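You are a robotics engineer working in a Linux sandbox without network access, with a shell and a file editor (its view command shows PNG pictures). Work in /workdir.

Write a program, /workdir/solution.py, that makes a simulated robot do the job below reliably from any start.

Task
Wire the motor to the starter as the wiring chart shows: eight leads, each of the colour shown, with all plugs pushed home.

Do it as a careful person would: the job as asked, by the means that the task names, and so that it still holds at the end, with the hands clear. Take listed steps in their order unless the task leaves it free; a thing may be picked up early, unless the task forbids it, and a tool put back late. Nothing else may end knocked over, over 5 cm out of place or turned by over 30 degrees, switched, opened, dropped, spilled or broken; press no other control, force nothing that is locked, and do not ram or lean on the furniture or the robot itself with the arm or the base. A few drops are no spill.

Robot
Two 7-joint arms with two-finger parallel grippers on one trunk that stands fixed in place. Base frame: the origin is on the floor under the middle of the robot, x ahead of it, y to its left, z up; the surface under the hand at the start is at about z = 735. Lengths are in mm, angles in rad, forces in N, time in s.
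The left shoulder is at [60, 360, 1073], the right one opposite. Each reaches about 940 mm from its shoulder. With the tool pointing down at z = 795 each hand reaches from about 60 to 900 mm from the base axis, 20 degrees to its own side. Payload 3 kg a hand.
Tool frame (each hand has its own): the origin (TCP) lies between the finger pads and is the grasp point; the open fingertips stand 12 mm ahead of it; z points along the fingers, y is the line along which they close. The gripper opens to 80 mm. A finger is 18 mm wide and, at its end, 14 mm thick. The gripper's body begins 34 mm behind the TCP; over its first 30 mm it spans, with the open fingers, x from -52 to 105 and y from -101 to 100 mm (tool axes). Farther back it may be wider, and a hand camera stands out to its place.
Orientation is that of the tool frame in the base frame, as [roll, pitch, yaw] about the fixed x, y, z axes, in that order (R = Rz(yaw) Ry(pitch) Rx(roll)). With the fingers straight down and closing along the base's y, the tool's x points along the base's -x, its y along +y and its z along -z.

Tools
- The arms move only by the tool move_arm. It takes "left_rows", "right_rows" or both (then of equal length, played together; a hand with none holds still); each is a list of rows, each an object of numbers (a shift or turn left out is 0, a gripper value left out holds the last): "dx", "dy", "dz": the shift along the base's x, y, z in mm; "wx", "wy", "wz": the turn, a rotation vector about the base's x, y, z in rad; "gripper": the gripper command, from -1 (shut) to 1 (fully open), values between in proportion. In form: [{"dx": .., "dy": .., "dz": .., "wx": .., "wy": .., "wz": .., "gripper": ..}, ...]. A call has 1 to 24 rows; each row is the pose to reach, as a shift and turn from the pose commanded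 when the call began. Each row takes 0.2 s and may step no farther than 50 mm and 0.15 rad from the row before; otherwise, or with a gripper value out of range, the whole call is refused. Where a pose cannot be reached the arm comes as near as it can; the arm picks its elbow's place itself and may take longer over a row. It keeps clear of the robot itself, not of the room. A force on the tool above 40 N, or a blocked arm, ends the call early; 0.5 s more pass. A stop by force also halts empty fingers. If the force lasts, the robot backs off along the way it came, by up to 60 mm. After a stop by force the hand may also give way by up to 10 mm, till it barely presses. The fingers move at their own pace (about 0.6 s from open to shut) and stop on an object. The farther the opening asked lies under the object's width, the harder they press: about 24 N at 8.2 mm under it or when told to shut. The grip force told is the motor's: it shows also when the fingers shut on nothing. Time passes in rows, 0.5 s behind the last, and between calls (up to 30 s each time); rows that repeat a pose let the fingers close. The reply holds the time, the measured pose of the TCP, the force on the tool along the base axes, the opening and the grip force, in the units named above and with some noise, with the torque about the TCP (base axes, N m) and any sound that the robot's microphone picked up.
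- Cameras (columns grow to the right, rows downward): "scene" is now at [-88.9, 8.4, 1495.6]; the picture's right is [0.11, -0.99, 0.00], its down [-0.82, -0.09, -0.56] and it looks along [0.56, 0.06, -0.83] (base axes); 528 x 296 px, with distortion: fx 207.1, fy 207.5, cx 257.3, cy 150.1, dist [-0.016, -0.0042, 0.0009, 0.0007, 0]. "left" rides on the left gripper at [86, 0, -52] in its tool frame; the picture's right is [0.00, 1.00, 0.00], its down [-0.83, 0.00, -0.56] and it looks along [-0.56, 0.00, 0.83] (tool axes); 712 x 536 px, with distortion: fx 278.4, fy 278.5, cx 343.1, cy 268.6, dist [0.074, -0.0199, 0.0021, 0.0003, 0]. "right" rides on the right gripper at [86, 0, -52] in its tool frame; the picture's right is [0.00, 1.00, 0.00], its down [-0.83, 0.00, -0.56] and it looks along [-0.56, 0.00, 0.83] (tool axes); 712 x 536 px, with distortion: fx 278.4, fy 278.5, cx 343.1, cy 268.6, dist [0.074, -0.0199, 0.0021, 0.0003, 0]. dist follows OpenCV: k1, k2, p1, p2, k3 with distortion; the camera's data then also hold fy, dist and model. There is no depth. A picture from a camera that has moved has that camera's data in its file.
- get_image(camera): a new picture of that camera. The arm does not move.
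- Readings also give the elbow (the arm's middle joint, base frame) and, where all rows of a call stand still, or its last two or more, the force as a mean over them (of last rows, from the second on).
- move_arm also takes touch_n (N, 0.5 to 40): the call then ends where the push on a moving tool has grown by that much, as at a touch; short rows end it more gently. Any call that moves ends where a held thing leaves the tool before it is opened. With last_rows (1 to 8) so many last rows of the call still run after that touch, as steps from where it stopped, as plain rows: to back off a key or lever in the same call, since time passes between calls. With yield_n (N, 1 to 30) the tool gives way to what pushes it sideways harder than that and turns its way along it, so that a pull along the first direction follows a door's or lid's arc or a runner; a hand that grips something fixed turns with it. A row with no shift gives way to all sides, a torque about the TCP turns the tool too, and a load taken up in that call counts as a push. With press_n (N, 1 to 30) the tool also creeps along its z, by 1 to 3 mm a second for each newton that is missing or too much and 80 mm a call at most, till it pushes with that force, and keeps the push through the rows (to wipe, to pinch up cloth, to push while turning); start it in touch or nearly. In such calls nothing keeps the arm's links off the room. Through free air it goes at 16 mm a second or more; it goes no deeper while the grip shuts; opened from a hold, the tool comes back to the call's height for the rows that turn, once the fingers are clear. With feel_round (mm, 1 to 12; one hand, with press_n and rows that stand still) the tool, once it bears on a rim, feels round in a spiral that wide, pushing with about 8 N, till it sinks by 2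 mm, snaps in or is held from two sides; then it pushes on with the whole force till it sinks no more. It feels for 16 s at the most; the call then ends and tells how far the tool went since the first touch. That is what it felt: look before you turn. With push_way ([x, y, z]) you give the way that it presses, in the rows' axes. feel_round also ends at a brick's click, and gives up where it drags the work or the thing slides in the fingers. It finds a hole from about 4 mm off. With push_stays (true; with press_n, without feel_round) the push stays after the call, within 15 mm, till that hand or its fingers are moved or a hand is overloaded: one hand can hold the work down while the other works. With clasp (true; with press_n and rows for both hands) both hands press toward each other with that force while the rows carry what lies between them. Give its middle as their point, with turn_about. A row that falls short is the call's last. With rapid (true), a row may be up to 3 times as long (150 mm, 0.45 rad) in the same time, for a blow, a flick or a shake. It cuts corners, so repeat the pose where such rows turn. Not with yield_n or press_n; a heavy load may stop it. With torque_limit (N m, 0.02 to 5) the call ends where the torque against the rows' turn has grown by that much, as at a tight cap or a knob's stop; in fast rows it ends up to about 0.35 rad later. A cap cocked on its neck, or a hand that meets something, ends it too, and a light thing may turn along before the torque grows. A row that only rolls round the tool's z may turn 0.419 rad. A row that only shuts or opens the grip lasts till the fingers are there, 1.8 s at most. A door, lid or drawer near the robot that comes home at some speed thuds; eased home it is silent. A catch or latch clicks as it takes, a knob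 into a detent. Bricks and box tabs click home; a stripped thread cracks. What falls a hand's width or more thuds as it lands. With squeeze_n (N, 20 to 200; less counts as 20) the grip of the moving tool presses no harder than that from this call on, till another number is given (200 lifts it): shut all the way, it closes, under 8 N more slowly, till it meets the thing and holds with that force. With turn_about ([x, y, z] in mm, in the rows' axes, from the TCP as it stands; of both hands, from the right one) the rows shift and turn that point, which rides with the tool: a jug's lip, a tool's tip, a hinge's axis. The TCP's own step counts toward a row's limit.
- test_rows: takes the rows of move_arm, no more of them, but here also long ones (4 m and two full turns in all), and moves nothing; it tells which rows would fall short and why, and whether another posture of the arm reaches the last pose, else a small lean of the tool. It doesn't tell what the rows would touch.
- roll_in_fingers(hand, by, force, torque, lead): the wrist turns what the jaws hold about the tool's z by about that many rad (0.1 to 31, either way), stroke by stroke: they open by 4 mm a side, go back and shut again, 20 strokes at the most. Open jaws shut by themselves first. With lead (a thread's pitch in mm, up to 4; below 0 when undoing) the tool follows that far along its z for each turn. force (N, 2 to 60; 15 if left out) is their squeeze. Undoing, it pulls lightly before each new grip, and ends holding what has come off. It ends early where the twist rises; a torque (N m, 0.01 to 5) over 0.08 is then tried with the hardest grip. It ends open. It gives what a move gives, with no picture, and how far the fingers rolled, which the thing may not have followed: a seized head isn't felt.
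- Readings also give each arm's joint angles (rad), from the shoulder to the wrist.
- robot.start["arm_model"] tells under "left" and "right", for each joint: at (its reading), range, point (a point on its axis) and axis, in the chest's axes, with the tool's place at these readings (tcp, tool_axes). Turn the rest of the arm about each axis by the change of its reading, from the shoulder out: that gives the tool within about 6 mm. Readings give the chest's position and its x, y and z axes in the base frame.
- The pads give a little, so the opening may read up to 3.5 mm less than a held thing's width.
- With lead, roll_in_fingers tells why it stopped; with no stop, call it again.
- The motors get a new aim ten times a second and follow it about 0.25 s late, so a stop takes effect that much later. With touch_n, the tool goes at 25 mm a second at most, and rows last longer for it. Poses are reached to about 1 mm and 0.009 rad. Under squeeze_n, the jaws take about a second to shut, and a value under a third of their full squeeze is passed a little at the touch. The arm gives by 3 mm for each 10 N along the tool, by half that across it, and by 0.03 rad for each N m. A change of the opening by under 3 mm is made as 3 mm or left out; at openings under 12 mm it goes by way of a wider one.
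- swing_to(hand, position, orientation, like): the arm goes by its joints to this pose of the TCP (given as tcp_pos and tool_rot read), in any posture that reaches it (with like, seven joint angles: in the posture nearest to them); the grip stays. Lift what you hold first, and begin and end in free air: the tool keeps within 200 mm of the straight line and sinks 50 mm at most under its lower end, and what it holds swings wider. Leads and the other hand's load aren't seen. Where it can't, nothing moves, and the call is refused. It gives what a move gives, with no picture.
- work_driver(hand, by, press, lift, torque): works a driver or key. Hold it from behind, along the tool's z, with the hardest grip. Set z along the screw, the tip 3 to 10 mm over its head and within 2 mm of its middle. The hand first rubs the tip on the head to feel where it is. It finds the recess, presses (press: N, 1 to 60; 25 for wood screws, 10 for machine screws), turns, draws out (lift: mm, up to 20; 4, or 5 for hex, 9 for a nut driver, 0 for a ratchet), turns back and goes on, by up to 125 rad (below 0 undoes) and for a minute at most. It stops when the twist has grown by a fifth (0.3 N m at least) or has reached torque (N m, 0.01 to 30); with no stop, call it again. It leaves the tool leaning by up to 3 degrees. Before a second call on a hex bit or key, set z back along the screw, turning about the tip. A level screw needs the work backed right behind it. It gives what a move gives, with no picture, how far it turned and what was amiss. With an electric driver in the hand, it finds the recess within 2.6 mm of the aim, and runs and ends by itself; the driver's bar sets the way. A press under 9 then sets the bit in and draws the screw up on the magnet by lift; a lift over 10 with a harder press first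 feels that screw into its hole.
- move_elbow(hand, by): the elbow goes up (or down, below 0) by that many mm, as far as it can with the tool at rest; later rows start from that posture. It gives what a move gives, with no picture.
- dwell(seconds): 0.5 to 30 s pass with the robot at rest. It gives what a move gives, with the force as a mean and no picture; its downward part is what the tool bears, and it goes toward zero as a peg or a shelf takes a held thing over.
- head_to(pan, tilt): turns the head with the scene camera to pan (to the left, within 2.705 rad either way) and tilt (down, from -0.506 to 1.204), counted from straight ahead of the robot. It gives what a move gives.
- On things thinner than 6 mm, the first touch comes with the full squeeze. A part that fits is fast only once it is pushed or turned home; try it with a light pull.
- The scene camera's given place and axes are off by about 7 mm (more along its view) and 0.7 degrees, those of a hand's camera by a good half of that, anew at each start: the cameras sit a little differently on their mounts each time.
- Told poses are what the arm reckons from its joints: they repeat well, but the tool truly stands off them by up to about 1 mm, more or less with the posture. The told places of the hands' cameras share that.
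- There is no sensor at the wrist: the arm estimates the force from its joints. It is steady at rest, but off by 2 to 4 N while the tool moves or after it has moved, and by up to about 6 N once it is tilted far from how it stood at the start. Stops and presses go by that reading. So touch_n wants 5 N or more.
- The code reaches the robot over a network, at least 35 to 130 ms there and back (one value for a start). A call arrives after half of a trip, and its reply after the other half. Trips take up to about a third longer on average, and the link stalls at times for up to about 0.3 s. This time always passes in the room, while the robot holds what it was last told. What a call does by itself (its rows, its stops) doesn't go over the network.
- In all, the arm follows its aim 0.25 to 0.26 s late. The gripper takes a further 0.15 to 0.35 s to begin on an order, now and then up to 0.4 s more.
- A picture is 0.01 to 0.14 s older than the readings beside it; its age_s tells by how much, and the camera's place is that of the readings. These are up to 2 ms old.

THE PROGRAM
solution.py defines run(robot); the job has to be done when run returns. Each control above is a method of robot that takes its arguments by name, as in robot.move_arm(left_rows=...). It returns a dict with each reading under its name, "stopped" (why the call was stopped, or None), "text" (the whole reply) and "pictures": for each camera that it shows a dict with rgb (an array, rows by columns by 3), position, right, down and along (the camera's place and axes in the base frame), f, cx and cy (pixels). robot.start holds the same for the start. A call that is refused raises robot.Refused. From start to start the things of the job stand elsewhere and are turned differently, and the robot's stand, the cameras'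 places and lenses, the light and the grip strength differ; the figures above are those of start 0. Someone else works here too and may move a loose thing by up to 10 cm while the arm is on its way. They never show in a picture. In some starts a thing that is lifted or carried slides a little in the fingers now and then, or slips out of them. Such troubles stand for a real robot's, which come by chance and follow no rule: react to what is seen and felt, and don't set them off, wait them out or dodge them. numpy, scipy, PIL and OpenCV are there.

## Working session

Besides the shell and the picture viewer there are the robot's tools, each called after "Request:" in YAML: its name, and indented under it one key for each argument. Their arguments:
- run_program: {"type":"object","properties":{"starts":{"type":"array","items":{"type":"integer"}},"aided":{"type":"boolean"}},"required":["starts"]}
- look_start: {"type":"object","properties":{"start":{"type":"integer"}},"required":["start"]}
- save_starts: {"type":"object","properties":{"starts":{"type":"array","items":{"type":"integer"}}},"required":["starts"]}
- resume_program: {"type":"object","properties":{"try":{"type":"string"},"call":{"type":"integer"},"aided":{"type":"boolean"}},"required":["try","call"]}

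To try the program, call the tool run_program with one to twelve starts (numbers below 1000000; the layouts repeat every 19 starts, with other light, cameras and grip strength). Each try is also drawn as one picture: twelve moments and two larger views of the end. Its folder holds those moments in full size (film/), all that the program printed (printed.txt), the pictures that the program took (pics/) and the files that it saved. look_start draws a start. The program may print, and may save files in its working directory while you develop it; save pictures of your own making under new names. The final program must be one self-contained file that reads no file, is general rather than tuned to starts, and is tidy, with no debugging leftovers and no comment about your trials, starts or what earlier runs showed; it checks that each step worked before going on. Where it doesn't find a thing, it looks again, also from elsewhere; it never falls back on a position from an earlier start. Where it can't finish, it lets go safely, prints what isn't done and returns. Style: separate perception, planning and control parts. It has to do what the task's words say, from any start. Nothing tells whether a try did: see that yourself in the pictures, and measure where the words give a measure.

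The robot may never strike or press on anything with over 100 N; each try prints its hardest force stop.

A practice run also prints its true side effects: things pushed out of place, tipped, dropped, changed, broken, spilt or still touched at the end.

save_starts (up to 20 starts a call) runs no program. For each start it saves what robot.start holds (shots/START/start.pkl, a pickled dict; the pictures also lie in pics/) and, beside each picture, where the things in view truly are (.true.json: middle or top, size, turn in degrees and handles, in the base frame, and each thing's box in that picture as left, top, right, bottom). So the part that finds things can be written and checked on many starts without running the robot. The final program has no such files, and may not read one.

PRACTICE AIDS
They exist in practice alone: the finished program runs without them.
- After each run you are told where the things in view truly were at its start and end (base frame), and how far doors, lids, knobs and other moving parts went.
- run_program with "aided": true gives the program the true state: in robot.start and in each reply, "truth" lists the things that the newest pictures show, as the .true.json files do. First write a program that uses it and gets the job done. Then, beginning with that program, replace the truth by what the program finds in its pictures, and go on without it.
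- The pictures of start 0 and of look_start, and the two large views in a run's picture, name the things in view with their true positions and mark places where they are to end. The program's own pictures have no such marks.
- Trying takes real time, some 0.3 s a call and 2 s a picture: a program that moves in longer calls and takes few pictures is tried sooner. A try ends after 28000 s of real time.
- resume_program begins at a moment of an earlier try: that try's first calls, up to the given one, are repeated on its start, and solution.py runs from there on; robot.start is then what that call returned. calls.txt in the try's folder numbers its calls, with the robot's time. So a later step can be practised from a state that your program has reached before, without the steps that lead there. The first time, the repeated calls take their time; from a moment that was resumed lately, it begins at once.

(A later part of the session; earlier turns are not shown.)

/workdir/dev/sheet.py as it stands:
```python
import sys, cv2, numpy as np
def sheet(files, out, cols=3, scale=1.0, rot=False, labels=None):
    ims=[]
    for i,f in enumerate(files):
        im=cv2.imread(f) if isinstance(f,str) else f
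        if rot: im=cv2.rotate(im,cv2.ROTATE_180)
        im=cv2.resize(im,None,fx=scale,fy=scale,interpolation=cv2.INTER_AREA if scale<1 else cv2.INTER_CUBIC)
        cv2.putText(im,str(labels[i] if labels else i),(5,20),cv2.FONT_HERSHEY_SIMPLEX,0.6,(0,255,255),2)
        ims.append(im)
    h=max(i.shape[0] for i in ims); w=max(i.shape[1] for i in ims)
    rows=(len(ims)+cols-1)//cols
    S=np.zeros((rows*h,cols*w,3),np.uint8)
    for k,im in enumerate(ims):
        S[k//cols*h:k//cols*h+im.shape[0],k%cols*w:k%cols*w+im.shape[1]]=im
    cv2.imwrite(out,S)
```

Request:
run_program:
  starts: [0]
  aided: true

```text
start 0: the program ran to its end; ended at 14 s after 14 calls; force stops 0; side effects: none; picture: runs/003_start0/film.png
truly, at the start (base frame, mm): red patch lead middle [355.0, 338.0, 739.0]; red plug middle [467.0, 382.0, 741.0], turned 94.0 degrees; red plug middle [471.0, 310.0, 741.0], turned 94.0 degrees; yellow patch lead middle [289.0, -204.0, 733.0]; yellow plug middle [395.0, -148.0, 741.0], turned 100.0 degrees; yellow plug middle [407.0, -219.0, 741.0], turned 100.0 degrees; blue patch lead middle [392.0, 290.0, 738.0]; blue plug middle [498.0, 344.0, 741.0], turned 99.0 degrees; blue plug middle [510.0, 273.0, 741.0], turned 99.0 degrees; yellow patch lead middle [374.0, 180.0, 738.0]; yellow plug middle [484.0, 227.0, 741.0], turned 96.0 degrees; yellow plug middle [491.0, 156.0, 741.0], turned 96.0 degrees; blue patch lead middle [323.0, -6.0, 737.0]; blue plug middle [410.0, 78.0, 741.0], turned 116.0 degrees; blue plug middle [440.0, 12.0, 741.0], turned 116.0 degrees; red patch lead middle [401.0, -122.0, 738.0]
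truly, at the end (base frame, mm): red patch lead middle [355.0, 338.0, 739.0]; yellow patch lead middle [289.0, -204.0, 733.0]; yellow plug middle [395.0, -148.0, 741.0], turned 100.0 degrees; yellow plug middle [407.0, -219.0, 741.0], turned 100.0 degrees; blue plug middle [498.0, 344.0, 741.0], turned 99.0 degrees; blue plug middle [510.0, 273.0, 741.0], turned 99.0 degrees; yellow plug middle [491.0, 156.0, 741.0], turned 96.0 degrees; blue patch lead middle [323.0, -6.0, 737.0]; blue plug middle [440.0, 12.0, 741.0], turned 116.0 degrees; red patch lead middle [401.0, -122.0, 738.0]; red plug middle [517.0, -92.0, 741.0], turned 87.0 degrees; red plug middle [513.0, -164.0, 741.0], turned 87.0 degrees; white patch lead middle [395.0, 73.0, 738.0]; white plug middle [506.0, 119.0, 741.0], turned 95.0 degrees; white plug middle [512.0, 47.0, 741.0], turned 95.0 degrees; six-lead motor middle [608.0, 351.0, 786.0], turned -90.0 degrees
014, 2.62, 0.007, 0.86, -0.387]
left_elbow: [35.9, 349.1, 1397.9]
right_tcp_pos: [480.1, 99.4, 850.5]
right_tool_rot: [3.136, 0.499, 3.138]
right_ft_force: [-0.6, 0.2, -0.7]
right_moment: [-0.02, -0.07, -0.22]
right_finger_gap: 80.0
right_gripper_force: 0.2
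right_joint angles: [1.3, 0.529, -0.469, 2.122, -0.621, 0.276, 1.503]
right_elbow: [156.0, -155.2, 1308.8]
right joints allow a turn about the tool's z of: [1.745, -5.411]
chest position: [0.2, -0.1, 1072.9]
chest axes: [[1.0, 0.0, -0.0002], [0.0, 1.0, 0.0001], [0.0002, -0.0001, 1.0]]
head pan, tilt: [0.112, 0.977]
pic 0.8665797710418701 taken ['stopped', 'text', 'taken', 'truth', 'pictures']
real 1.0432519912719727 None
time_s: 10.7
left_tcp_pos: [436.6, 512.1, 1003.1]
left_tool_rot: [3.141, 0.0, -3.14]
left_ft_force: [1.6, 0.3, 0.4]
left_moment: [-0.03, 0.32, -0.04]
left_finger_gap: 80.0
left_gripper_force: 0.1
left_joint angles: [-0.396, -0.337, 0.012, 2.62, 0.007, 0.859, -0.387]
left_elbow: [35.9, 349.1, 1397.9]
right_tcp_pos: [399.8, -299.2, 950.3]
right_tool_rot: [-3.14, 0.007, -3.138]
right_ft_force: [0.0, 0.5, -2.0]
right_moment: [-0.2, 0.04, -0.21]
right_finger_gap: 80.0
right_gripper_force: 0.1
right_joint angles: [0.771, -0.522, -0.668, 2.845, -0.464, 0.77, 0.511]
right_elbow: [23.0, -467.1, 1378.9]
right joints allow a turn about the tool's z of: [2.618, -4.712]
chest position: [0.1, 0.1, 1072.9]
chest axes: [[1.0, -0.0001, -0.0001], [0.0001, 1.0, -0.0001], [0.0001, 0.0001, 1.0]]
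head pan, tilt: [0.112, 0.977]
pic 0.5503561496734619 taken ['stopped', 'text', 'taken', 'truth', 'pictures']
real 0.990048885345459 None
time_s: 13.7
left_tcp_pos: [450.1, 149.6, 950.6]
left_tool_rot: [-3.141, 0.902, 3.14]
left_ft_force: [1.8, 1.8, 1.4]
left_moment: [-0.12, 0.46, -0.27]
left_finger_gap: 80.0
left_gripper_force: 0.1
left_joint angles: [-0.89, -0.51, 1.751, 2.911, 0.552, -0.468, 0.461]
left_elbow: [18.0, 178.9, 1342.0]
right_tcp_pos: [399.9, -299.7, 950.3]
right_tool_rot: [-3.137, 0.007, -3.14]
right_ft_force: [-1.0, -1.2, -2.3]
right_moment: [0.19, -0.05, -0.15]
right_finger_gap: 80.0
right_gripper_force: 0.1
right_joint angles: [0.771, -0.518, -0.665, 2.841, -0.464, 0.773, 0.513]
right_elbow: [24.0, -467.1, 1379.9]
left joints allow a turn about the tool's z of: [5.411, -1.92]
chest position: [-0.1, -0.3, 1072.9]
chest axes: [[1.0, 0.0, 0.0001], [0.0, 1.0, 0.0003], [-0.0001, -0.0003, 1.0]]
head pan, tilt: [0.112, 0.977]
pic 1.0870413780212402 taken ['stopped', 'text', 'taken', 'truth', 'pictures']
```

```bash
cd /workdir; ls runs/003_start0 runs/003_start0/pics runs/003_start0/film; head -30 runs/003_start0/printed.txt; cat runs/003_start0/calls.txt | cut -c1-200; python3 -c "
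import sys,glob; sys.path.insert(0,'dev')
from sheet import *
f=sorted(glob.glob('runs/003_start0/pics/*.png')); print(f)
f=[x for x in f if '000_' not in x and 'scene' not in x]
sheet(f,'tmp/s0.png',3,0.9,True)
"
```

```text
runs/003_start0:
calls.txt
film
film.png
pics
printed.txt
solution.py

runs/003_start0/film:
00_0s.png
01_0s.png
02_6s.png
03_6s.png
04_6s.png
05_6s.png
06_11s.png
07_11s.png
08_11s.png
09_11s.png
10_14s.png
11_14s.png

runs/003_start0/pics:
000_left.json
000_left.png
000_right.json
000_right.png
000_scene.json
000_scene.png
002_right.json
002_right.png
004_right.json
004_right.png
006_right.json
006_right.png
009_right.json
009_right.png
011_right.json
011_right.png
013_scene.json
013_scene.png
015_left.json
015_left.png
['Refused', 'start']
real 0.6637563705444336 None
time_s: 1.7
left_tcp_pos: [436.2, 512.0, 1003.4]
left_tool_rot: [3.141, 0.0, -3.141]
left_ft_force: [-0.2, -0.1, 0.0]
left_moment: [0.0, 0.02, 0.02]
left_finger_gap: 80.0
left_gripper_force: 0.0
left_joint angles: [-0.398, -0.339, 0.014, 2.62, 0.005, 0.859, -0.387]
left_elbow: [35.9, 349.1, 1397.9]
right_tcp_pos: [480.4, 19.6, 899.9]
right_tool_rot: [3.14, 0.0, 3.14]
right_ft_force: [-0.5, 0.4, -0.8]
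right_moment: [-0.13, 0.0, -0.22]
right_finger_gap: 80.0
right_gripper_force: 0.0
right_joint angles: [0.642, 0.297, 0.093, 2.159, -0.042, 0.686, 0.764]
right_elbow: [192.2, -251.1, 1351.0]
right joints allow a turn about the tool's z of: [1.396, -5.061]
chest position: [-0.1, -0.0, 1072.9]
chest axes: [[1.0, 0.0, 0.0001], [0.0, 1.0, 0.0], [-0.0001, 0.0, 1.0]]
head pan, tilt: [0.112, 0.977]
pic 0.9092609882354736 taken ['stopped', 'text', 'taken', 'truth', 'pictures']
real 0.47987890243530273 None
time_s: 3.1
left_tcp_pos: [436.1, 512.1, 1003.5]
left_tool_rot: [3.141, 0.0, -3.141]
left_ft_force: [-0.1, 0.1, 0.1]
left_moment: [-0.04, 0.09, 0.05]
1 1.7 s move_arm
2 1.8 s get_image
3 3.1 s move_arm
4 3.2 s get_image
5 4.2 s move_arm
6 4.4 s get_image
7 6.0 s move_arm
8 6.1 s get_image
9 7.8 s move_arm
10 7.9 s get_image
11 10.7 s move_arm
12 10.8 s get_image
13 13.7 s move_arm
14 13.8 s get_image
['runs/003_start0/pics/000_left.png', 'runs/003_start0/pics/000_right.png', 'runs/003_start0/pics/000_scene.png', 'runs/003_start0/pics/002_right.png', 'runs/003_start0/pics/004_right.png', 'runs/003_start0/pics/006_right.png', 'runs/003_start0/pics/009_right.png', 'runs/003_start0/pics/011_right.png', 'runs/003_start0/pics/013_scene.png', 'runs/003_start0/pics/015_left.png']
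```

View /workdir/tmp/s0.png

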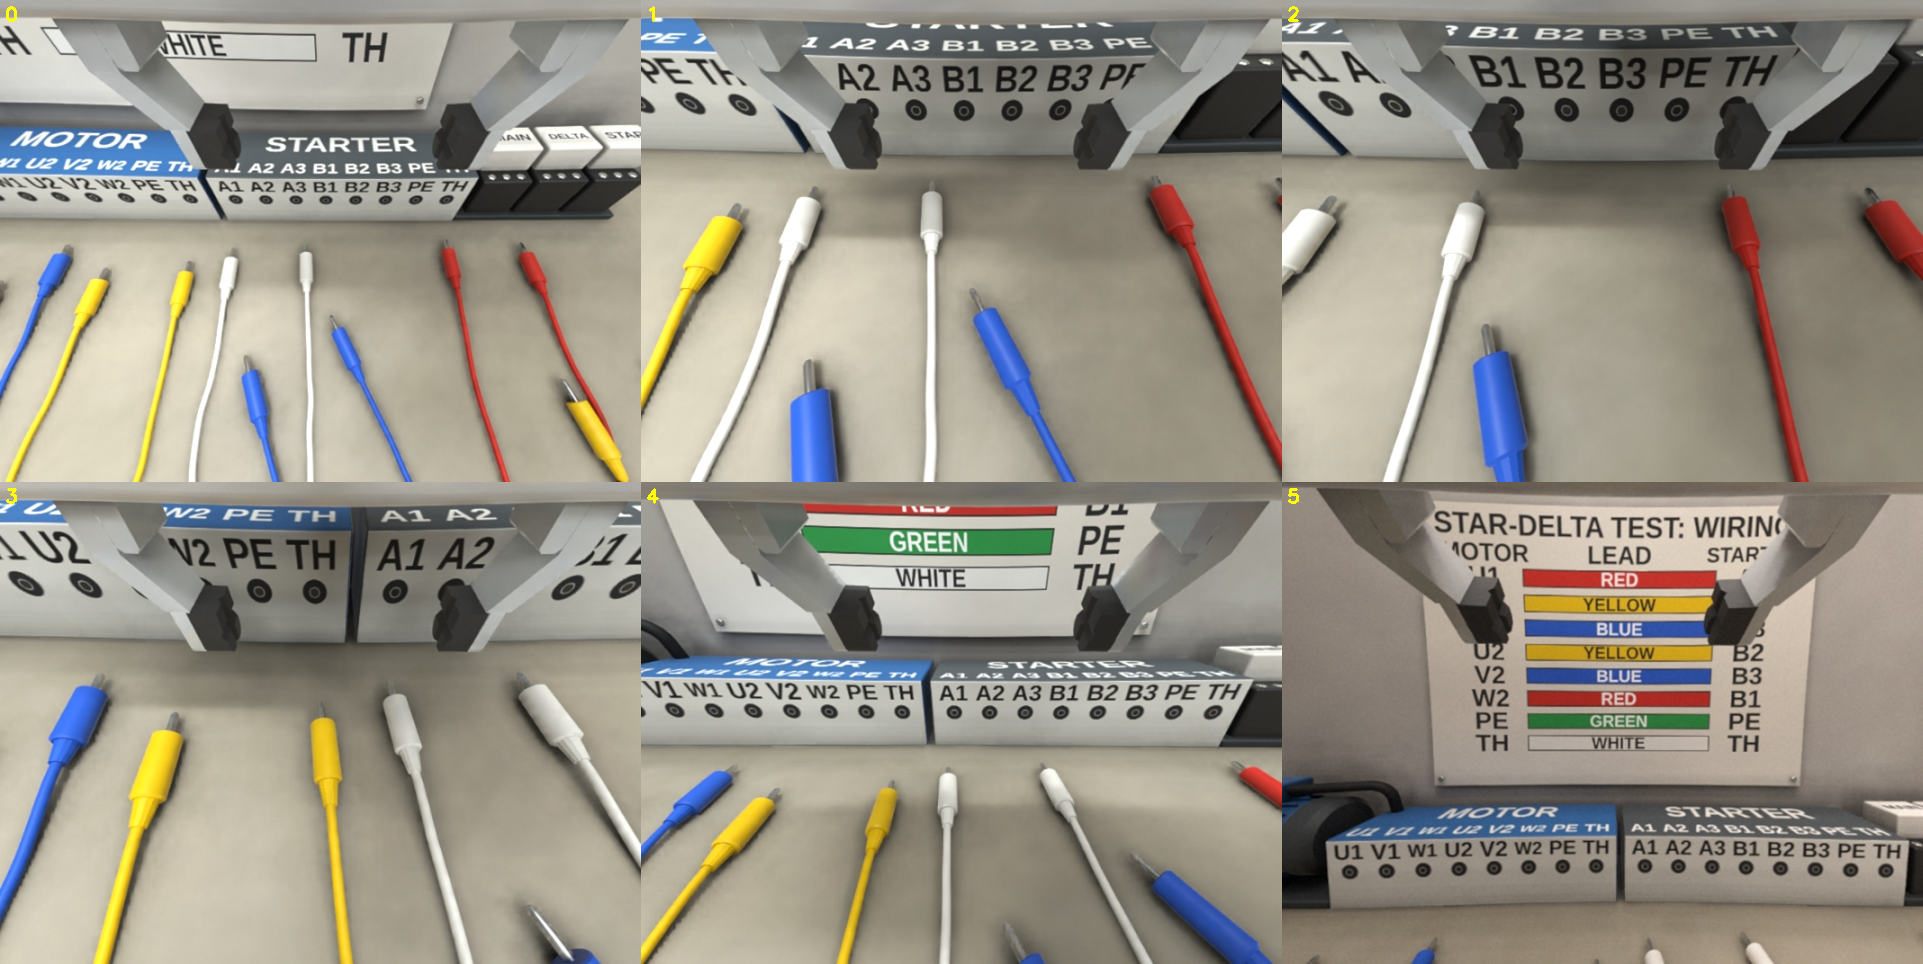

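View /workdir/runs/003_start0/film.png

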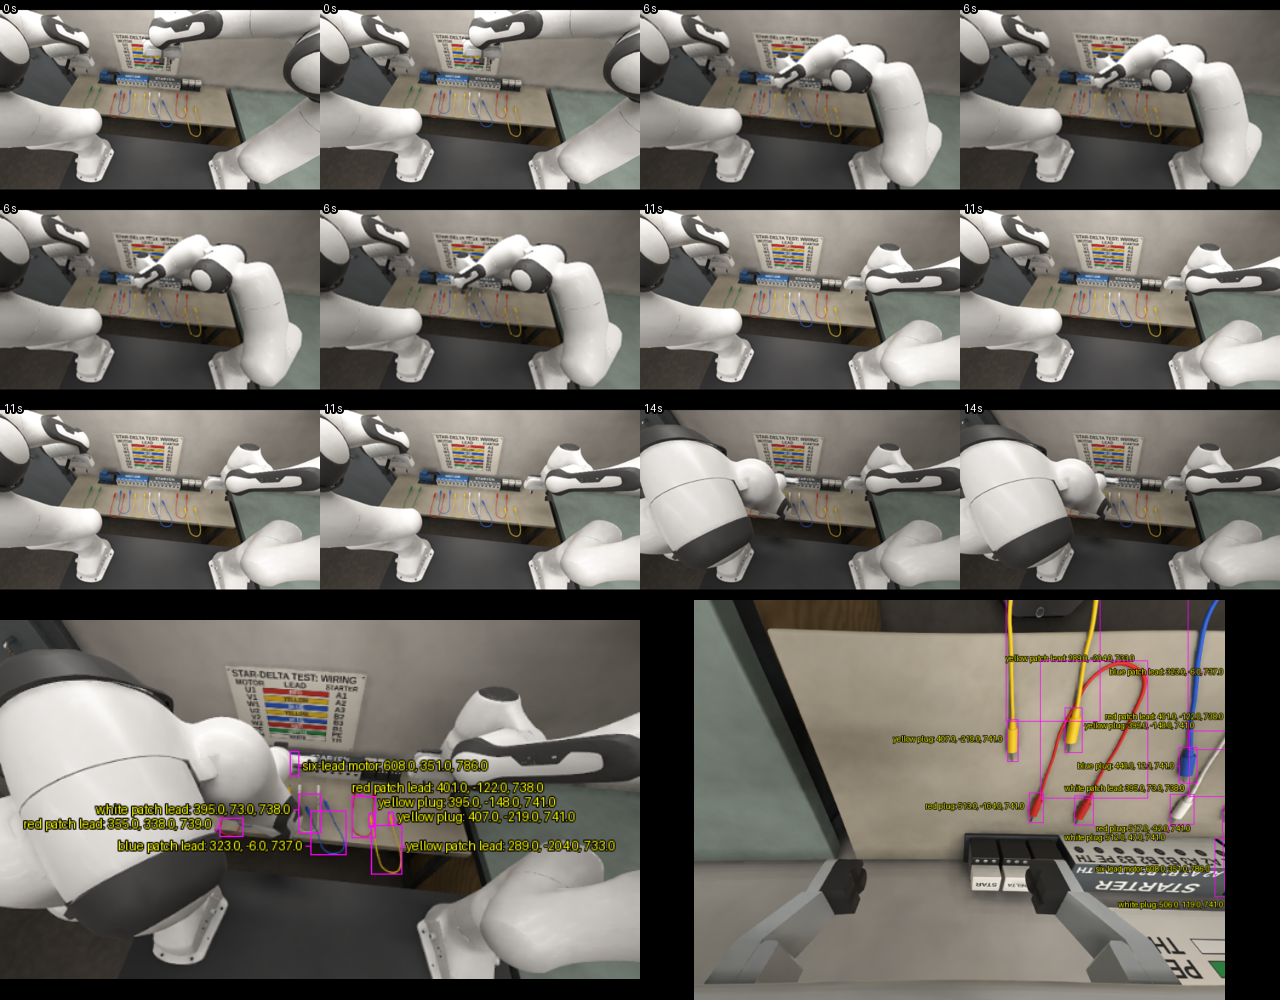

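```bash
cd /workdir; cat > dev/cam.py <<'E'
import json, cv2, numpy as np
class Cam:
    def __init__(s,d,rgb=None):
        s.p=np.array(d['position'],float); s.R=np.array([d['right'],d['down'],d['along']],float)
        s.K=np.array([[d['f'],0,d['cx']],[0,d['fy'],d['cy']],[0,0,1.]]); s.D=np.array(d['dist'],float); s.rgb=rgb
    def proj(s,P):
        P=np.asarray(P,float); q=(P.reshape(-1,3)-s.p)@s.R.T
        x=q[:,0]/q[:,2]; y=q[:,1]/q[:,2]; r2=x*x+y*y; k1,k2,p1,p2,k3=s.D
        f=1+k1*r2+k2*r2*r2
        u=(x*f+2*p1*x*y+p2*(r2+2*x*x))*s.K[0,0]+s.K[0,2]; v=(y*f+p1*(r2+2*y*y)+2*p2*x*y)*s.K[1,1]+s.K[1,2]
        return np.stack([u,v],-1).reshape(P.shape[:-1]+(2,))
    def ray(s,uv):
        n=cv2.undistortPointsIter(np.asarray(uv,float).reshape(-1,1,2),s.K,s.D,None,None,(3,50,1e-9)).reshape(-1,2)
        d=np.c_[n,np.ones(len(n))]@s.R
        return d/np.linalg.norm(d,axis=1,keepdims=True)
def load(f):
    f=f.replace('.png','')
    return Cam(json.load(open(f+'.json')),cv2.imread(f+'.png')[:,:,::-1].copy())
def ortho(c,o,u,v,w,h,s=1):
    U,V=np.meshgrid(np.arange(int(w*s))/s,np.arange(int(h*s))/s)
    P=np.array(o,float)+U[...,None]*np.array(u,float)+V[...,None]*np.array(v,float)
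    uv=c.proj(P).astype(np.float32)
    return cv2.remap(c.rgb,uv[...,0],uv[...,1],cv2.INTER_CUBIC)
E
cat > tmp/a.py <<'E'
import sys; sys.path.insert(0,'dev')
from cam import *
from sheet import sheet
cs=[load(f'runs/003_start0/pics/{n}') for n in ['002_right','004_right','006_right','009_right','011_right','015_left']]
# sweep the plane x
for X in np.arange(560,600,2.):
    ims=[cv2.cvtColor(ortho(c,[X,60,800],[0,-1,0],[0,0,-1],90,50,2),cv2.COLOR_RGB2GRAY).astype(float) for c in (cs[0],cs[1],cs[4])]
    print(X,np.corrcoef([i.ravel() for i in ims])[[0,0,1],[1,2,2]].round(2))
E
python3 tmp/a.py; python3 -c "
import cv2
im=cv2.imread('runs/003_start0/pics/006_right.png'); im=cv2.rotate(im,cv2.ROTATE_180)
cv2.imwrite('tmp/s0.png',cv2.resize(im[20:536,130:600],None,fx=2.2,fy=2.2,interpolation=cv2.INTER_CUBIC))"
```

```text
560.0 [0.3  0.04 0.19]
562.0 [0.32 0.06 0.24]
564.0 [0.34 0.08 0.28]
566.0 [0.49 0.12 0.34]
568.0 [0.68 0.31 0.45]
570.0 [0.72 0.56 0.6 ]
572.0 [0.58 0.51 0.73]
574.0 [0.43 0.34 0.76]
576.0 [0.35 0.23 0.66]
578.0 [0.33 0.13 0.52]
580.0 [0.3  0.02 0.41]
582.0 [ 0.26 -0.02  0.35]
584.0 [0.24 0.03 0.31]
586.0 [0.28 0.1  0.27]
588.0 [0.31 0.14 0.23]
590.0 [0.27 0.13 0.21]
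592.0 [0.19 0.07 0.17]
594.0 [0.1  0.01 0.13]
596.0 [ 0.   -0.02  0.09]
598.0 [-0.09 -0.05  0.06]
```

View /workdir/tmp/s0.png

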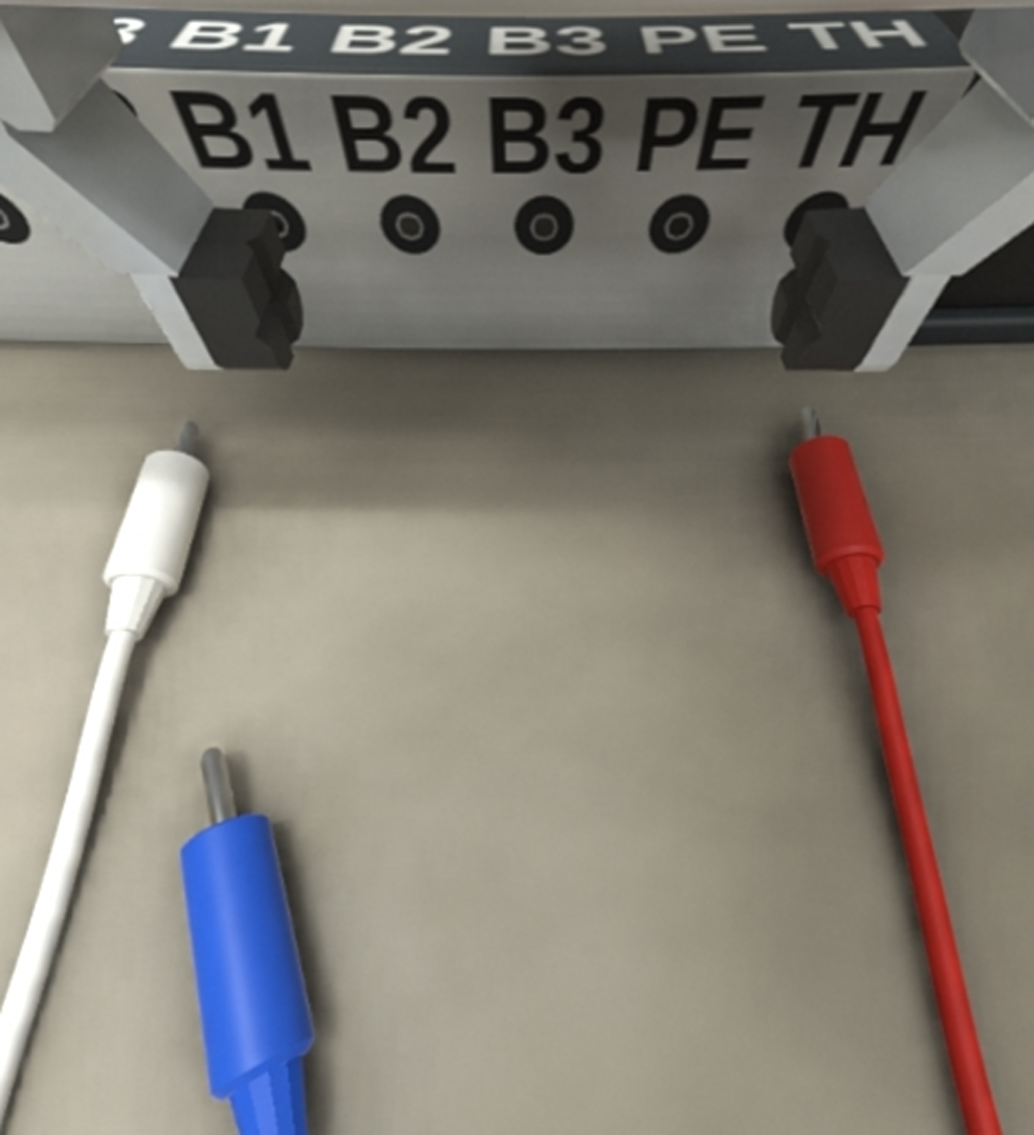

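```bash
cd /workdir; cat > tmp/a.py <<'E'
import sys; sys.path.insert(0,'dev')
from cam import *
from sheet import sheet
cs=[load(f'runs/003_start0/pics/{n}') for n in ['002_right','004_right','006_right','009_right','011_right','015_left']]
ims=[]
for c in (cs[1],cs[3],cs[4],cs[5]):
    im=ortho(c,[571,340,815],[0,-1,0],[0,0,-1],450,90,4)[:,:,::-1].copy()
    for y in range(340,-110,-10):
        u=(340-y)*4; cv2.line(im,(u,0),(u,8),(0,0,255),1)
        if y%20==0: cv2.putText(im,str(y),(u-10,20),0,0.35,(0,0,255),1)
    for z in range(810,725,-5):
        v=(815-z)*4; cv2.line(im,(0,v),(8,v),(0,0,255),1); cv2.line(im,(900,v),(908,v),(0,0,255),1); cv2.putText(im,str(z),(910,v+4),0,0.35,(0,0,255),1)
    ims.append(im)
cv2.imwrite('tmp/s0.png',np.vstack(ims))
ims=[]
for c in (cs[0],cs[1],cs[2]):
    im=ortho(c,[560,140,741],[0,-1,0],[-1,0,0],260,150,3)[:,:,::-1].copy()
    for x in range(560,410,-10):
        v=(560-x)*3; cv2.line(im,(250,v),(258,v),(0,0,255),1); cv2.putText(im,str(x),(220,v+4),0,0.35,(0,0,255),1)
    ims.append(im)
sheet(ims[:2],'tmp/s1.png',2,1.0)
E
python3 tmp/a.py
```

```text
(no output)
```

View /workdir/tmp/s0.png

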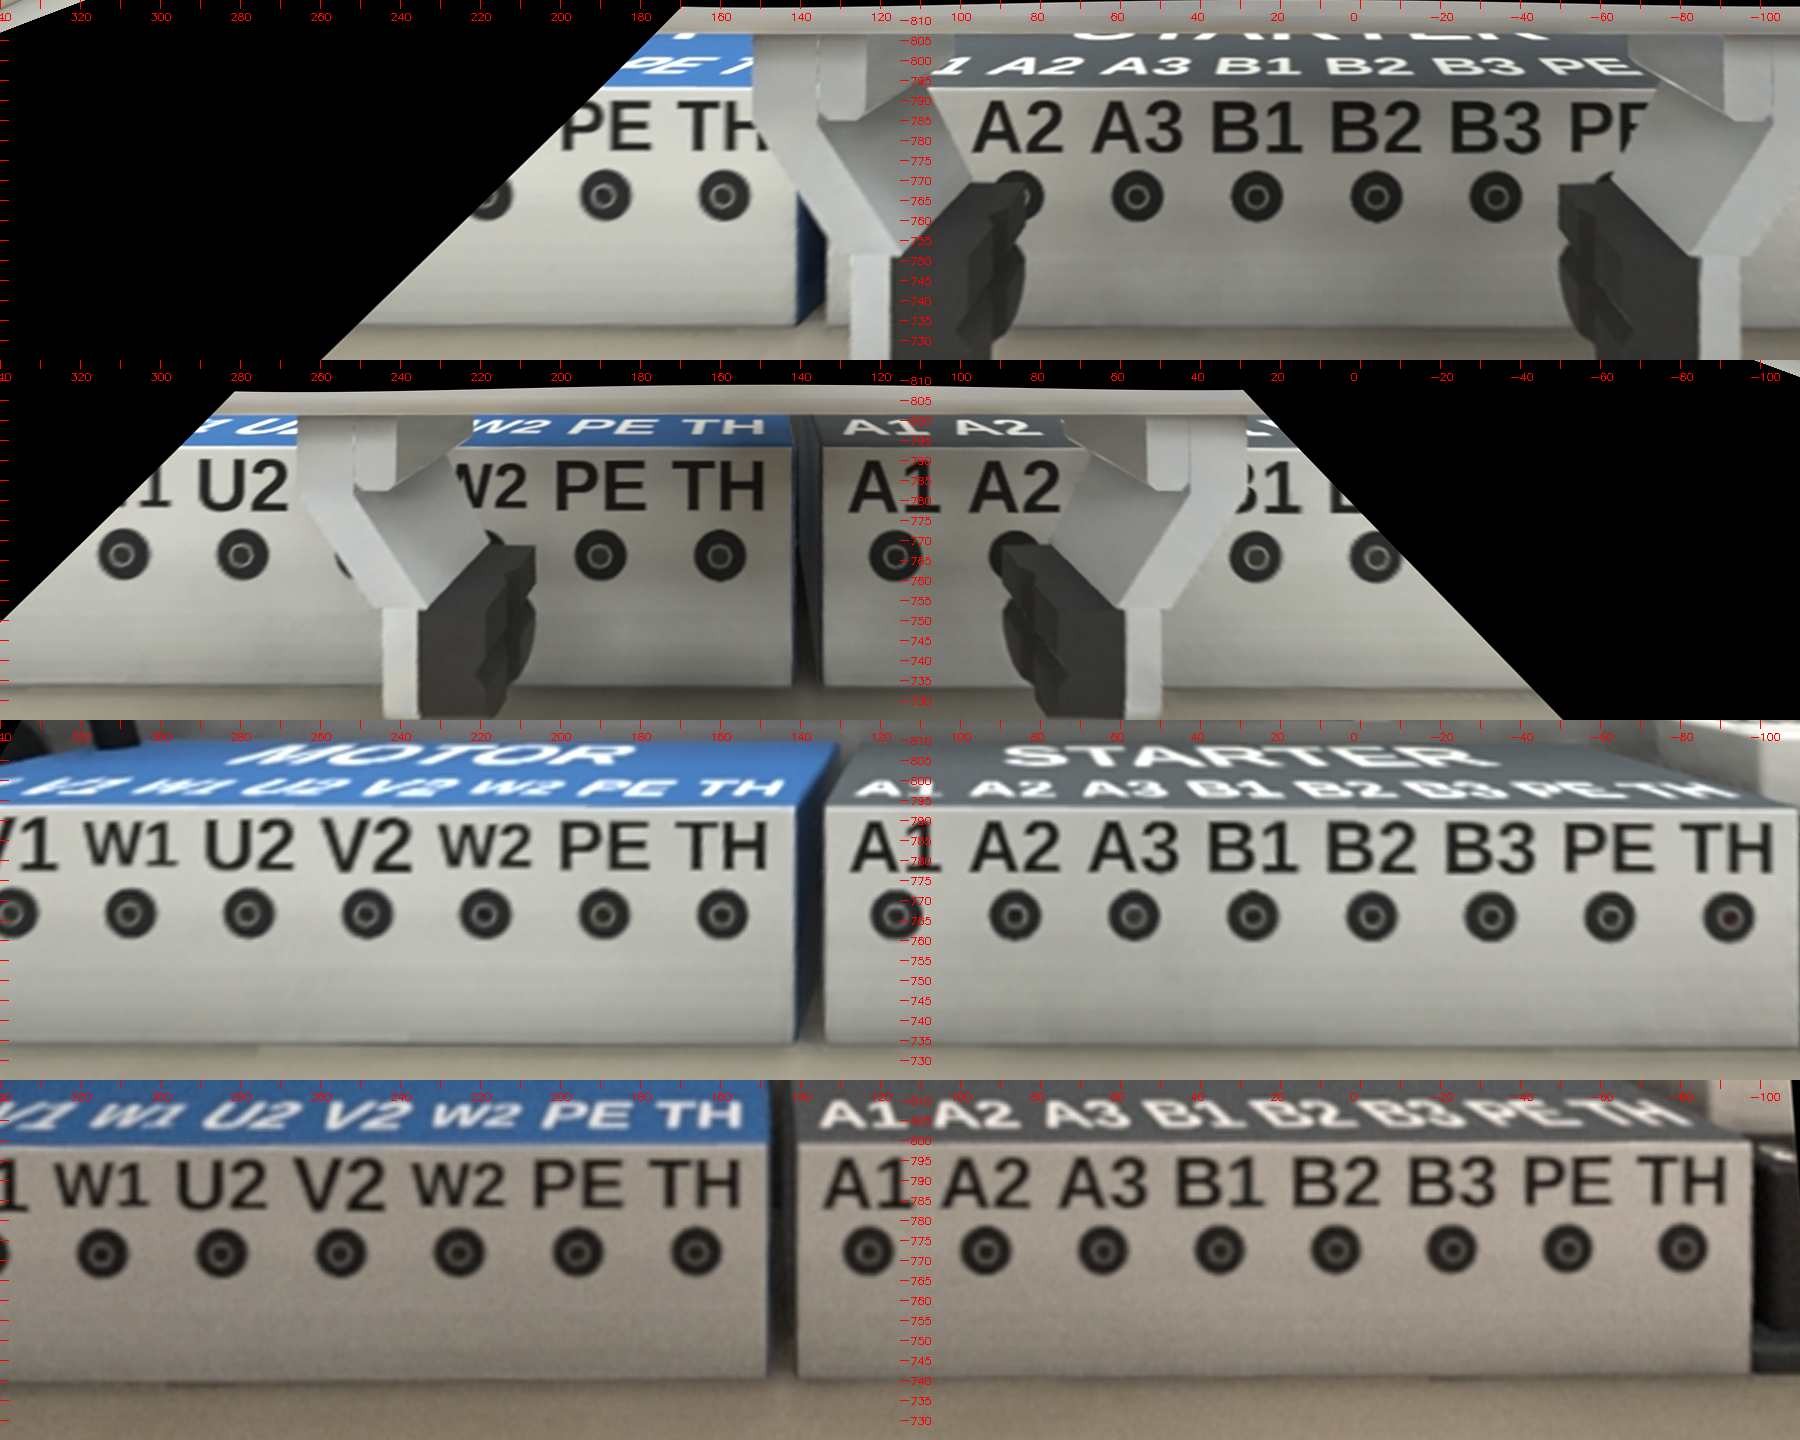

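View /workdir/tmp/s1.png

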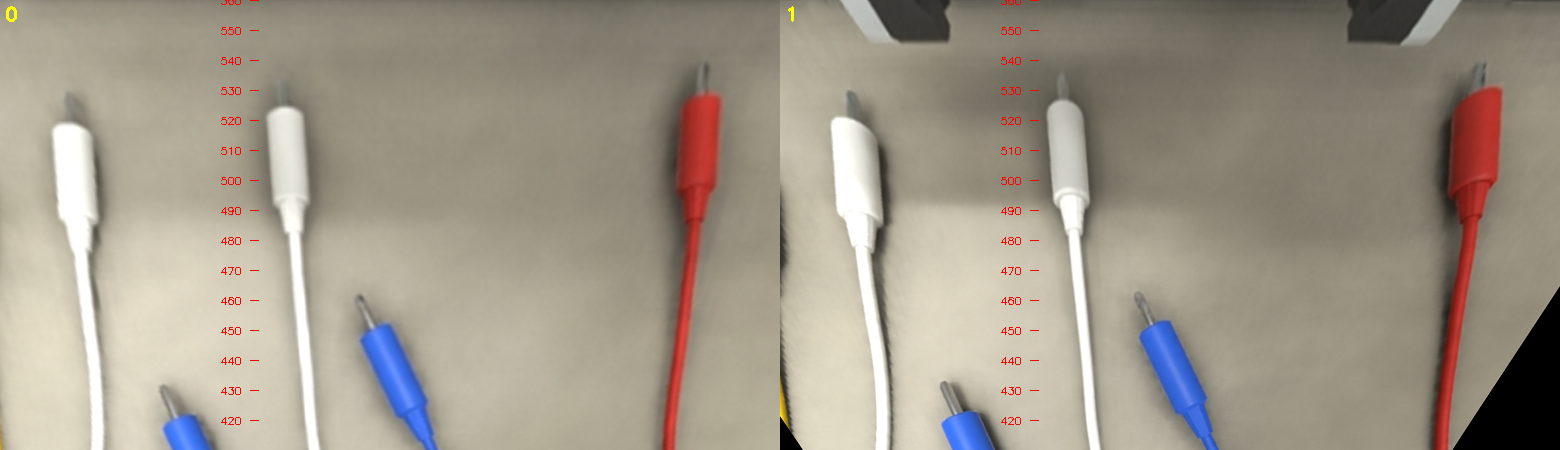

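```bash
cd /workdir; cat > dev/explib.py <<'E'
import numpy as np, pickle, time
from scipy.spatial.transform import Rotation as Rot
D=Rot.from_euler('xyz',[np.pi,0,np.pi])
def Rz(deg): return Rot.from_euler('z',deg,degrees=True)
def Ry(deg): return Rot.from_euler('y',deg,degrees=True)
def Rx(deg): return Rot.from_euler('x',deg,degrees=True)
class X:
    def __init__(s,robot):
        s.robot=robot; s.r=robot.start; s.n=0; s.log=[]
        if 'left_tcp_pos' not in s.r: s.r=robot.dwell(seconds=0.5)
    def pose(s,h):
        return np.array(s.r[h+'_tcp_pos']),Rot.from_euler('xyz',s.r[h+'_tool_rot'])
    def show(s,h,tag=''):
        r=s.r
        extra=[l for l in r['text'].split('\n') if not l.startswith(('time_s','left','right','chest','head'))]
        print(tag,r['time_s'],h,r[h+'_tcp_pos'],r[h+'_tool_rot'],'F',r[h+'_ft_force'],'gap',r[h+'_finger_gap'],r[h+'_gripper_force'],r['stopped'],extra)
    def go(s,h,p=None,R=None,g=None,step=40,hold=0,tag='',**kw):
        p0,R0=s.pose(h)
        d=np.zeros(3) if p is None else np.array(p)-p0; w=np.zeros(3) if R is None else (R*R0.inv()).as_rotvec()
        s.rel(h,d,w,g,step,hold,tag,**kw)
    def rel(s,h,d=(0,0,0),w=(0,0,0),g=None,step=40,hold=0,tag='',**kw):
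        d=np.array(d,float); w=np.array(w,float)
        n=int(max(1,np.ceil(np.linalg.norm(d)/step),np.ceil(np.linalg.norm(w)/0.12)))
        rows=[]
        for i in range(1,n+1+hold):
            a=min(1,i/n); row=dict(dx=d[0]*a,dy=d[1]*a,dz=d[2]*a,wx=w[0]*a,wy=w[1]*a,wz=w[2]*a)
            if g is not None: row['gripper']=g
            rows.append(row)
        s.r=s.robot.move_arm(**{h+'_rows':rows},**kw); s.show(h,tag)
    def pic(s,c,tag=''):
        r=s.robot.get_image(camera=c); s.n+=1
        p=r['pictures'][c]; s.log.append((tag,c,p,{k:v for k,v in s.r.items() if k!='pictures'},r.get('truth')))
        pickle.dump(s.log,open('log.pkl','wb'))
        print('PIC',len(s.log)-1,tag,c)
        return p
E
cat > tmp/e.py <<'E'
def run(robot):
    x=X(robot)
    # white plug: middle 512,47 yaw 5 deg
    a=np.radians(5); ax=np.array([np.cos(a),np.sin(a),0]); c=np.array([512,47,741.])-ax*3
    x.go('left',[490,330,900],Rz(-90)*Ry(-25)*D)
    x.go('left',[500,250,830],Rz(-90)*Ry(-25)*D)
    x.go('right',c+[0,0,60],Rz(5)*D,g=-0.35,hold=2)
    x.pic('right','above'); x.pic('left','above')
    x.go('right',c+[0,0,12],Rz(5)*D,step=20)
    x.go('right',c+[0,0,0],Rz(5)*D,step=2,touch_n=6,tag='touch')
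    x.rel('right',[0,0,2]);x.pic('right','down'); x.pic('left','down')
    x.rel('right',g=-1,hold=4,tag='shut');x.pic('right','shut'); x.pic('left','shut')
    x.rel('right',[0,0,30],step=15);x.pic('right','lift'); x.pic('left','lift')
    x.go('right',[535,55.5,775],D,step=15);x.pic('right','pre'); x.pic('left','pre')
    x.go('left',[520,215,800],Rz(-90)*Ry(-15)*D);x.pic('left','pre')
E
cat dev/explib.py tmp/e.py > solution.py
cat > dev/vl.py <<'E'
import sys,pickle,glob; sys.path.insert(0,'/workdir/dev')
from sheet import *
def lastrun(): return sorted(glob.glob('/workdir/runs/*'))[-1]
def getlog(run=None): return pickle.load(open((run or lastrun())+'/log.pkl','rb'))
if __name__=='__main__':
    L=getlog(); idx=eval(sys.argv[1]) if len(sys.argv)>1 else range(len(L))
    cols=int(sys.argv[2]) if len(sys.argv)>2 else 3; sc=float(sys.argv[3]) if len(sys.argv)>3 else 0.8
    crop=eval(sys.argv[4]) if len(sys.argv)>4 else None
    ims=[]
    for i in idx:
        im=L[i][2]['rgb'][:,:,::-1]
        if L[i][1]!='scene': im=im[::-1,::-1]
        if crop: im=im[crop[1]:crop[3],crop[0]:crop[2]]
        ims.append(im.copy())
    sheet(ims,'/workdir/tmp/s0.png',cols,sc,False,[f'{i} {L[i][0]} {L[i][1]}' for i in idx])
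E
```

```text
(no output)
```

Request:
run_program:
  starts: [0]
  aided: true

```text
start 0: the program ran to its end; ended at 18 s after 21 calls; force stops 0; side effects: sd motor is still touched; sd white lead7 b is still touched; picture: runs/004_start0/film.png
truly, at the start (base frame, mm): red patch lead middle [355.0, 338.0, 739.0]; red plug middle [467.0, 382.0, 741.0], turned 94.0 degrees; red plug middle [471.0, 310.0, 741.0], turned 94.0 degrees; yellow patch lead middle [289.0, -204.0, 733.0]; yellow plug middle [395.0, -148.0, 741.0], turned 100.0 degrees; yellow plug middle [407.0, -219.0, 741.0], turned 100.0 degrees; blue patch lead middle [392.0, 290.0, 738.0]; blue plug middle [498.0, 344.0, 741.0], turned 99.0 degrees; blue plug middle [510.0, 273.0, 741.0], turned 99.0 degrees; yellow patch lead middle [374.0, 180.0, 738.0]; yellow plug middle [484.0, 227.0, 741.0], turned 96.0 degrees; yellow plug middle [491.0, 156.0, 741.0], turned 96.0 degrees; blue patch lead middle [323.0, -6.0, 737.0]; blue plug middle [410.0, 78.0, 741.0], turned 116.0 degrees; blue plug middle [440.0, 12.0, 741.0], turned 116.0 degrees; red patch lead middle [401.0, -122.0, 738.0]
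truly, at the end (base frame, mm): red patch lead middle [355.0, 338.0, 739.0]; red plug middle [471.0, 310.0, 741.0], turned 94.0 degrees; yellow patch lead middle [289.0, -204.0, 733.0]; yellow plug middle [395.0, -148.0, 741.0], turned 100.0 degrees; yellow plug middle [407.0, -219.0, 741.0], turned 100.0 degrees; blue patch lead middle [392.0, 290.0, 738.0]; blue plug middle [510.0, 273.0, 741.0], turned 99.0 degrees; yellow patch lead middle [374.0, 180.0, 738.0]; yellow plug middle [484.0, 227.0, 741.0], turned 96.0 degrees; yellow plug middle [491.0, 156.0, 741.0], turned 96.0 degrees; blue patch lead middle [324.0, -7.0, 737.0]; blue plug middle [440.0, 12.0, 741.0], turned 116.0 degrees; red patch lead middle [401.0, -122.0, 738.0]; red plug middle [517.0, -92.0, 741.0], turned 87.0 degrees; red plug middle [513.0, -164.0, 741.0], turned 87.0 degrees; green patch lead middle [397.0, 547.0, 738.0]
 3.5 left [489.6, 329.6, 900.2] [-3.14, 0.434, 1.571] F [0.7, 0.1, 0.4] gap 80.0 0.1 None []
 4.7 left [500.0, 250.6, 829.7] [-3.142, 0.435, 1.566] F [1.3, 0.9, 0.3] gap 80.0 0.1 None []
 7.1 right [509.6, 46.3, 800.3] [3.138, 0.002, -3.054] F [-0.4, 0.7, 0.4] gap 26.4 0.0 None []
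PIC 0 above right
PIC 1 above left
 8.6 right [509.3, 47.3, 753.8] [-3.135, 0.0, -3.054] F [-1.0, 0.2, -2.1] gap 26.4 0.0 None []
touch 10.4 right [508.9, 46.6, 747.7] [3.14, 0.0, -3.054] F [1.1, 0.3, -2.5] gap 26.4 0.1 stopped in row 6 (right hand): the force on the tool changed by as much as was asked; the commanded pose now lies on the row's line, as far along as the tool got ["stopped in row 6 (right hand): the force on the tool changed by as much as was asked; the commanded pose now lies on the row's line, as far along as the tool got"]
 11.2 right [508.6, 46.6, 750.3] [3.14, 0.0, -3.054] F [1.2, 0.0, -1.5] gap 26.4 0.2 None []
PIC 2 down right
PIC 3 down left
shut 13.5 right [508.7, 46.6, 750.1] [3.14, 0.0, -3.054] F [1.2, 0.0, -1.5] gap 10.7 24.3 None []
PIC 4 shut right
PIC 5 shut left
 14.8 right [508.9, 46.6, 779.7] [3.14, 0.0, -3.054] F [0.3, 0.2, -2.7] gap 10.7 23.9 None []
PIC 6 lift right
PIC 7 lift left
 16.2 right [534.7, 55.3, 775.1] [3.14, -0.002, -3.14] F [-1.7, -0.9, -0.8] gap 10.7 24.0 None []
PIC 8 pre right
PIC 9 pre left
 17.5 left [518.5, 215.7, 799.7] [-3.14, 0.264, 1.573] F [-5.4, 3.1, 2.4] gap 78.9 0.1 None []
PIC 10 pre left
```

```bash
cd /workdir; python3 dev/vl.py "range(11)" 4 0.65
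```

```text
(no output)
```

View /workdir/tmp/s0.png

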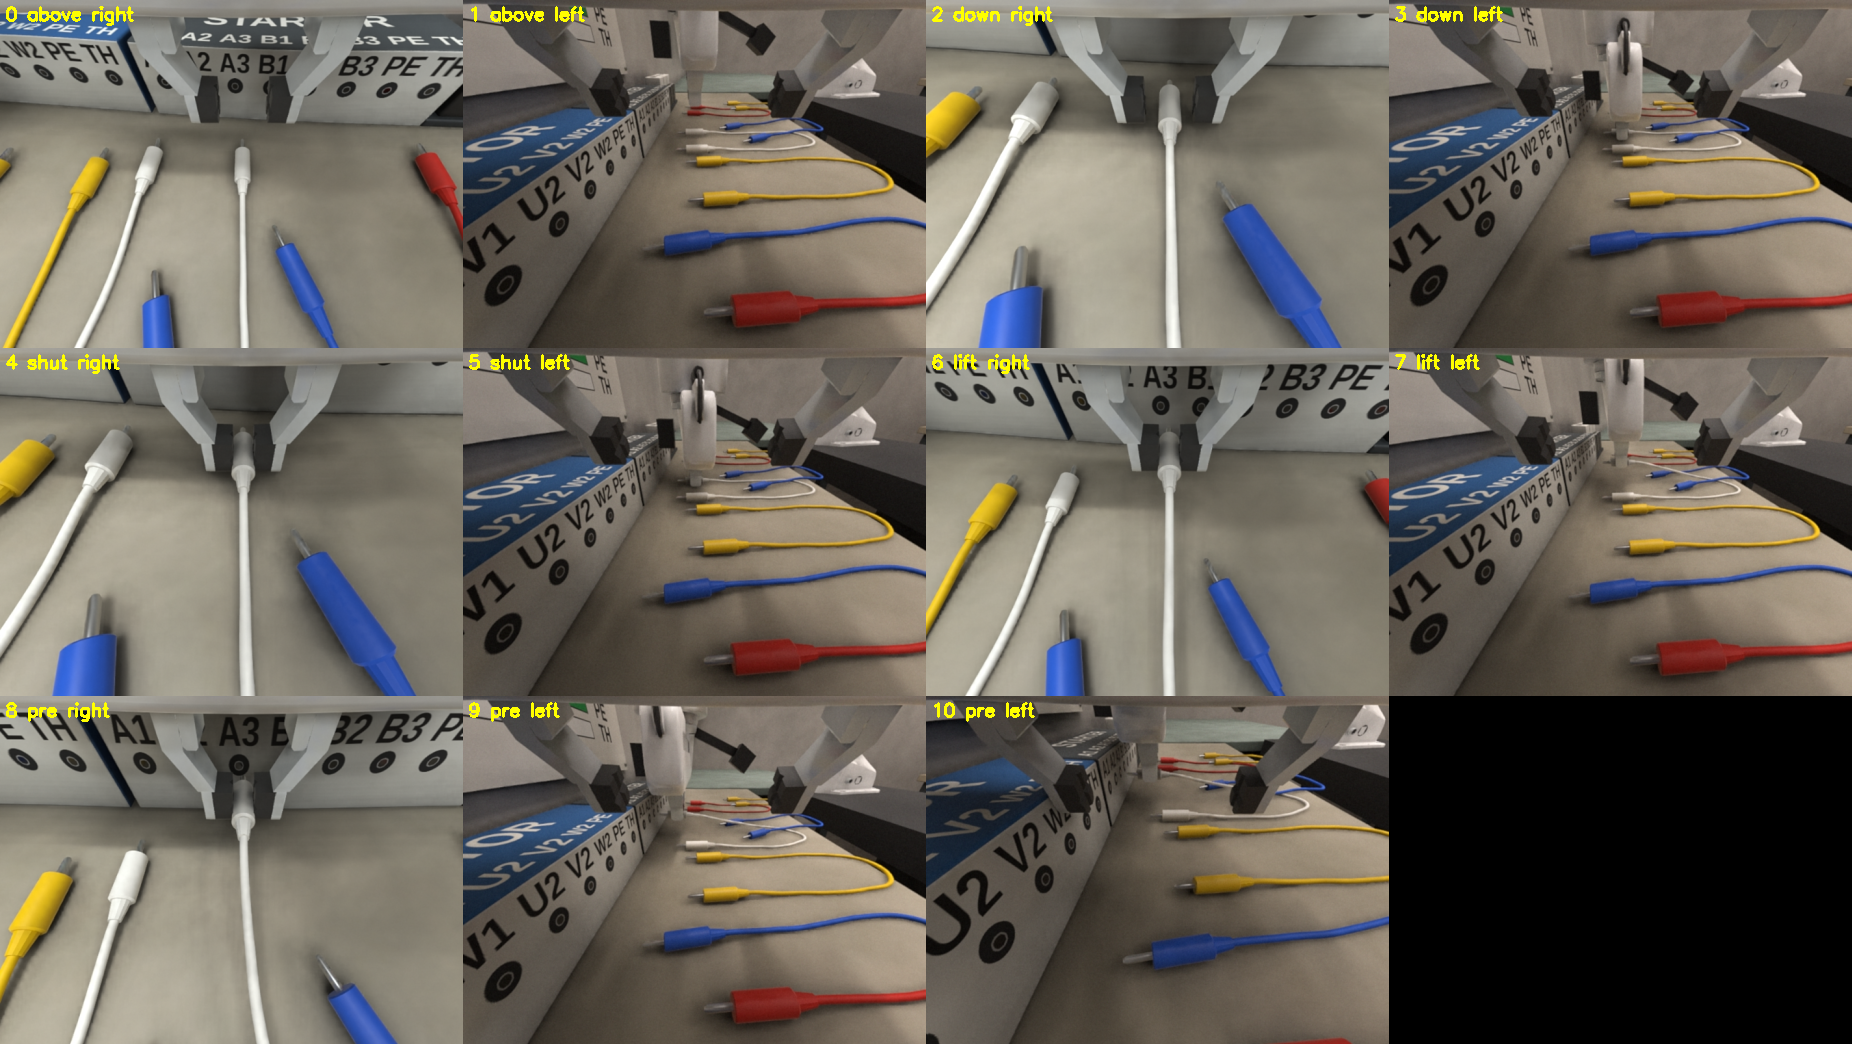

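```bash
cd /workdir; python3 dev/vl.py "[2,4,8]" 3 4 "(295,70,445,230)"; cp tmp/s0.png tmp/s1.png; python3 dev/vl.py "[5,9,10]" 3 2.5 "(230,0,480,250)"; python3 -c "
import cv2,numpy as np
a=cv2.imread('tmp/s1.png');b=cv2.imread('tmp/s0.png');w=min(a.shape[1],b.shape[1]);cv2.imwrite('tmp/s0.png',np.vstack([a[:,:w],b[:,:w]]))"
```

```text
(no output)
```

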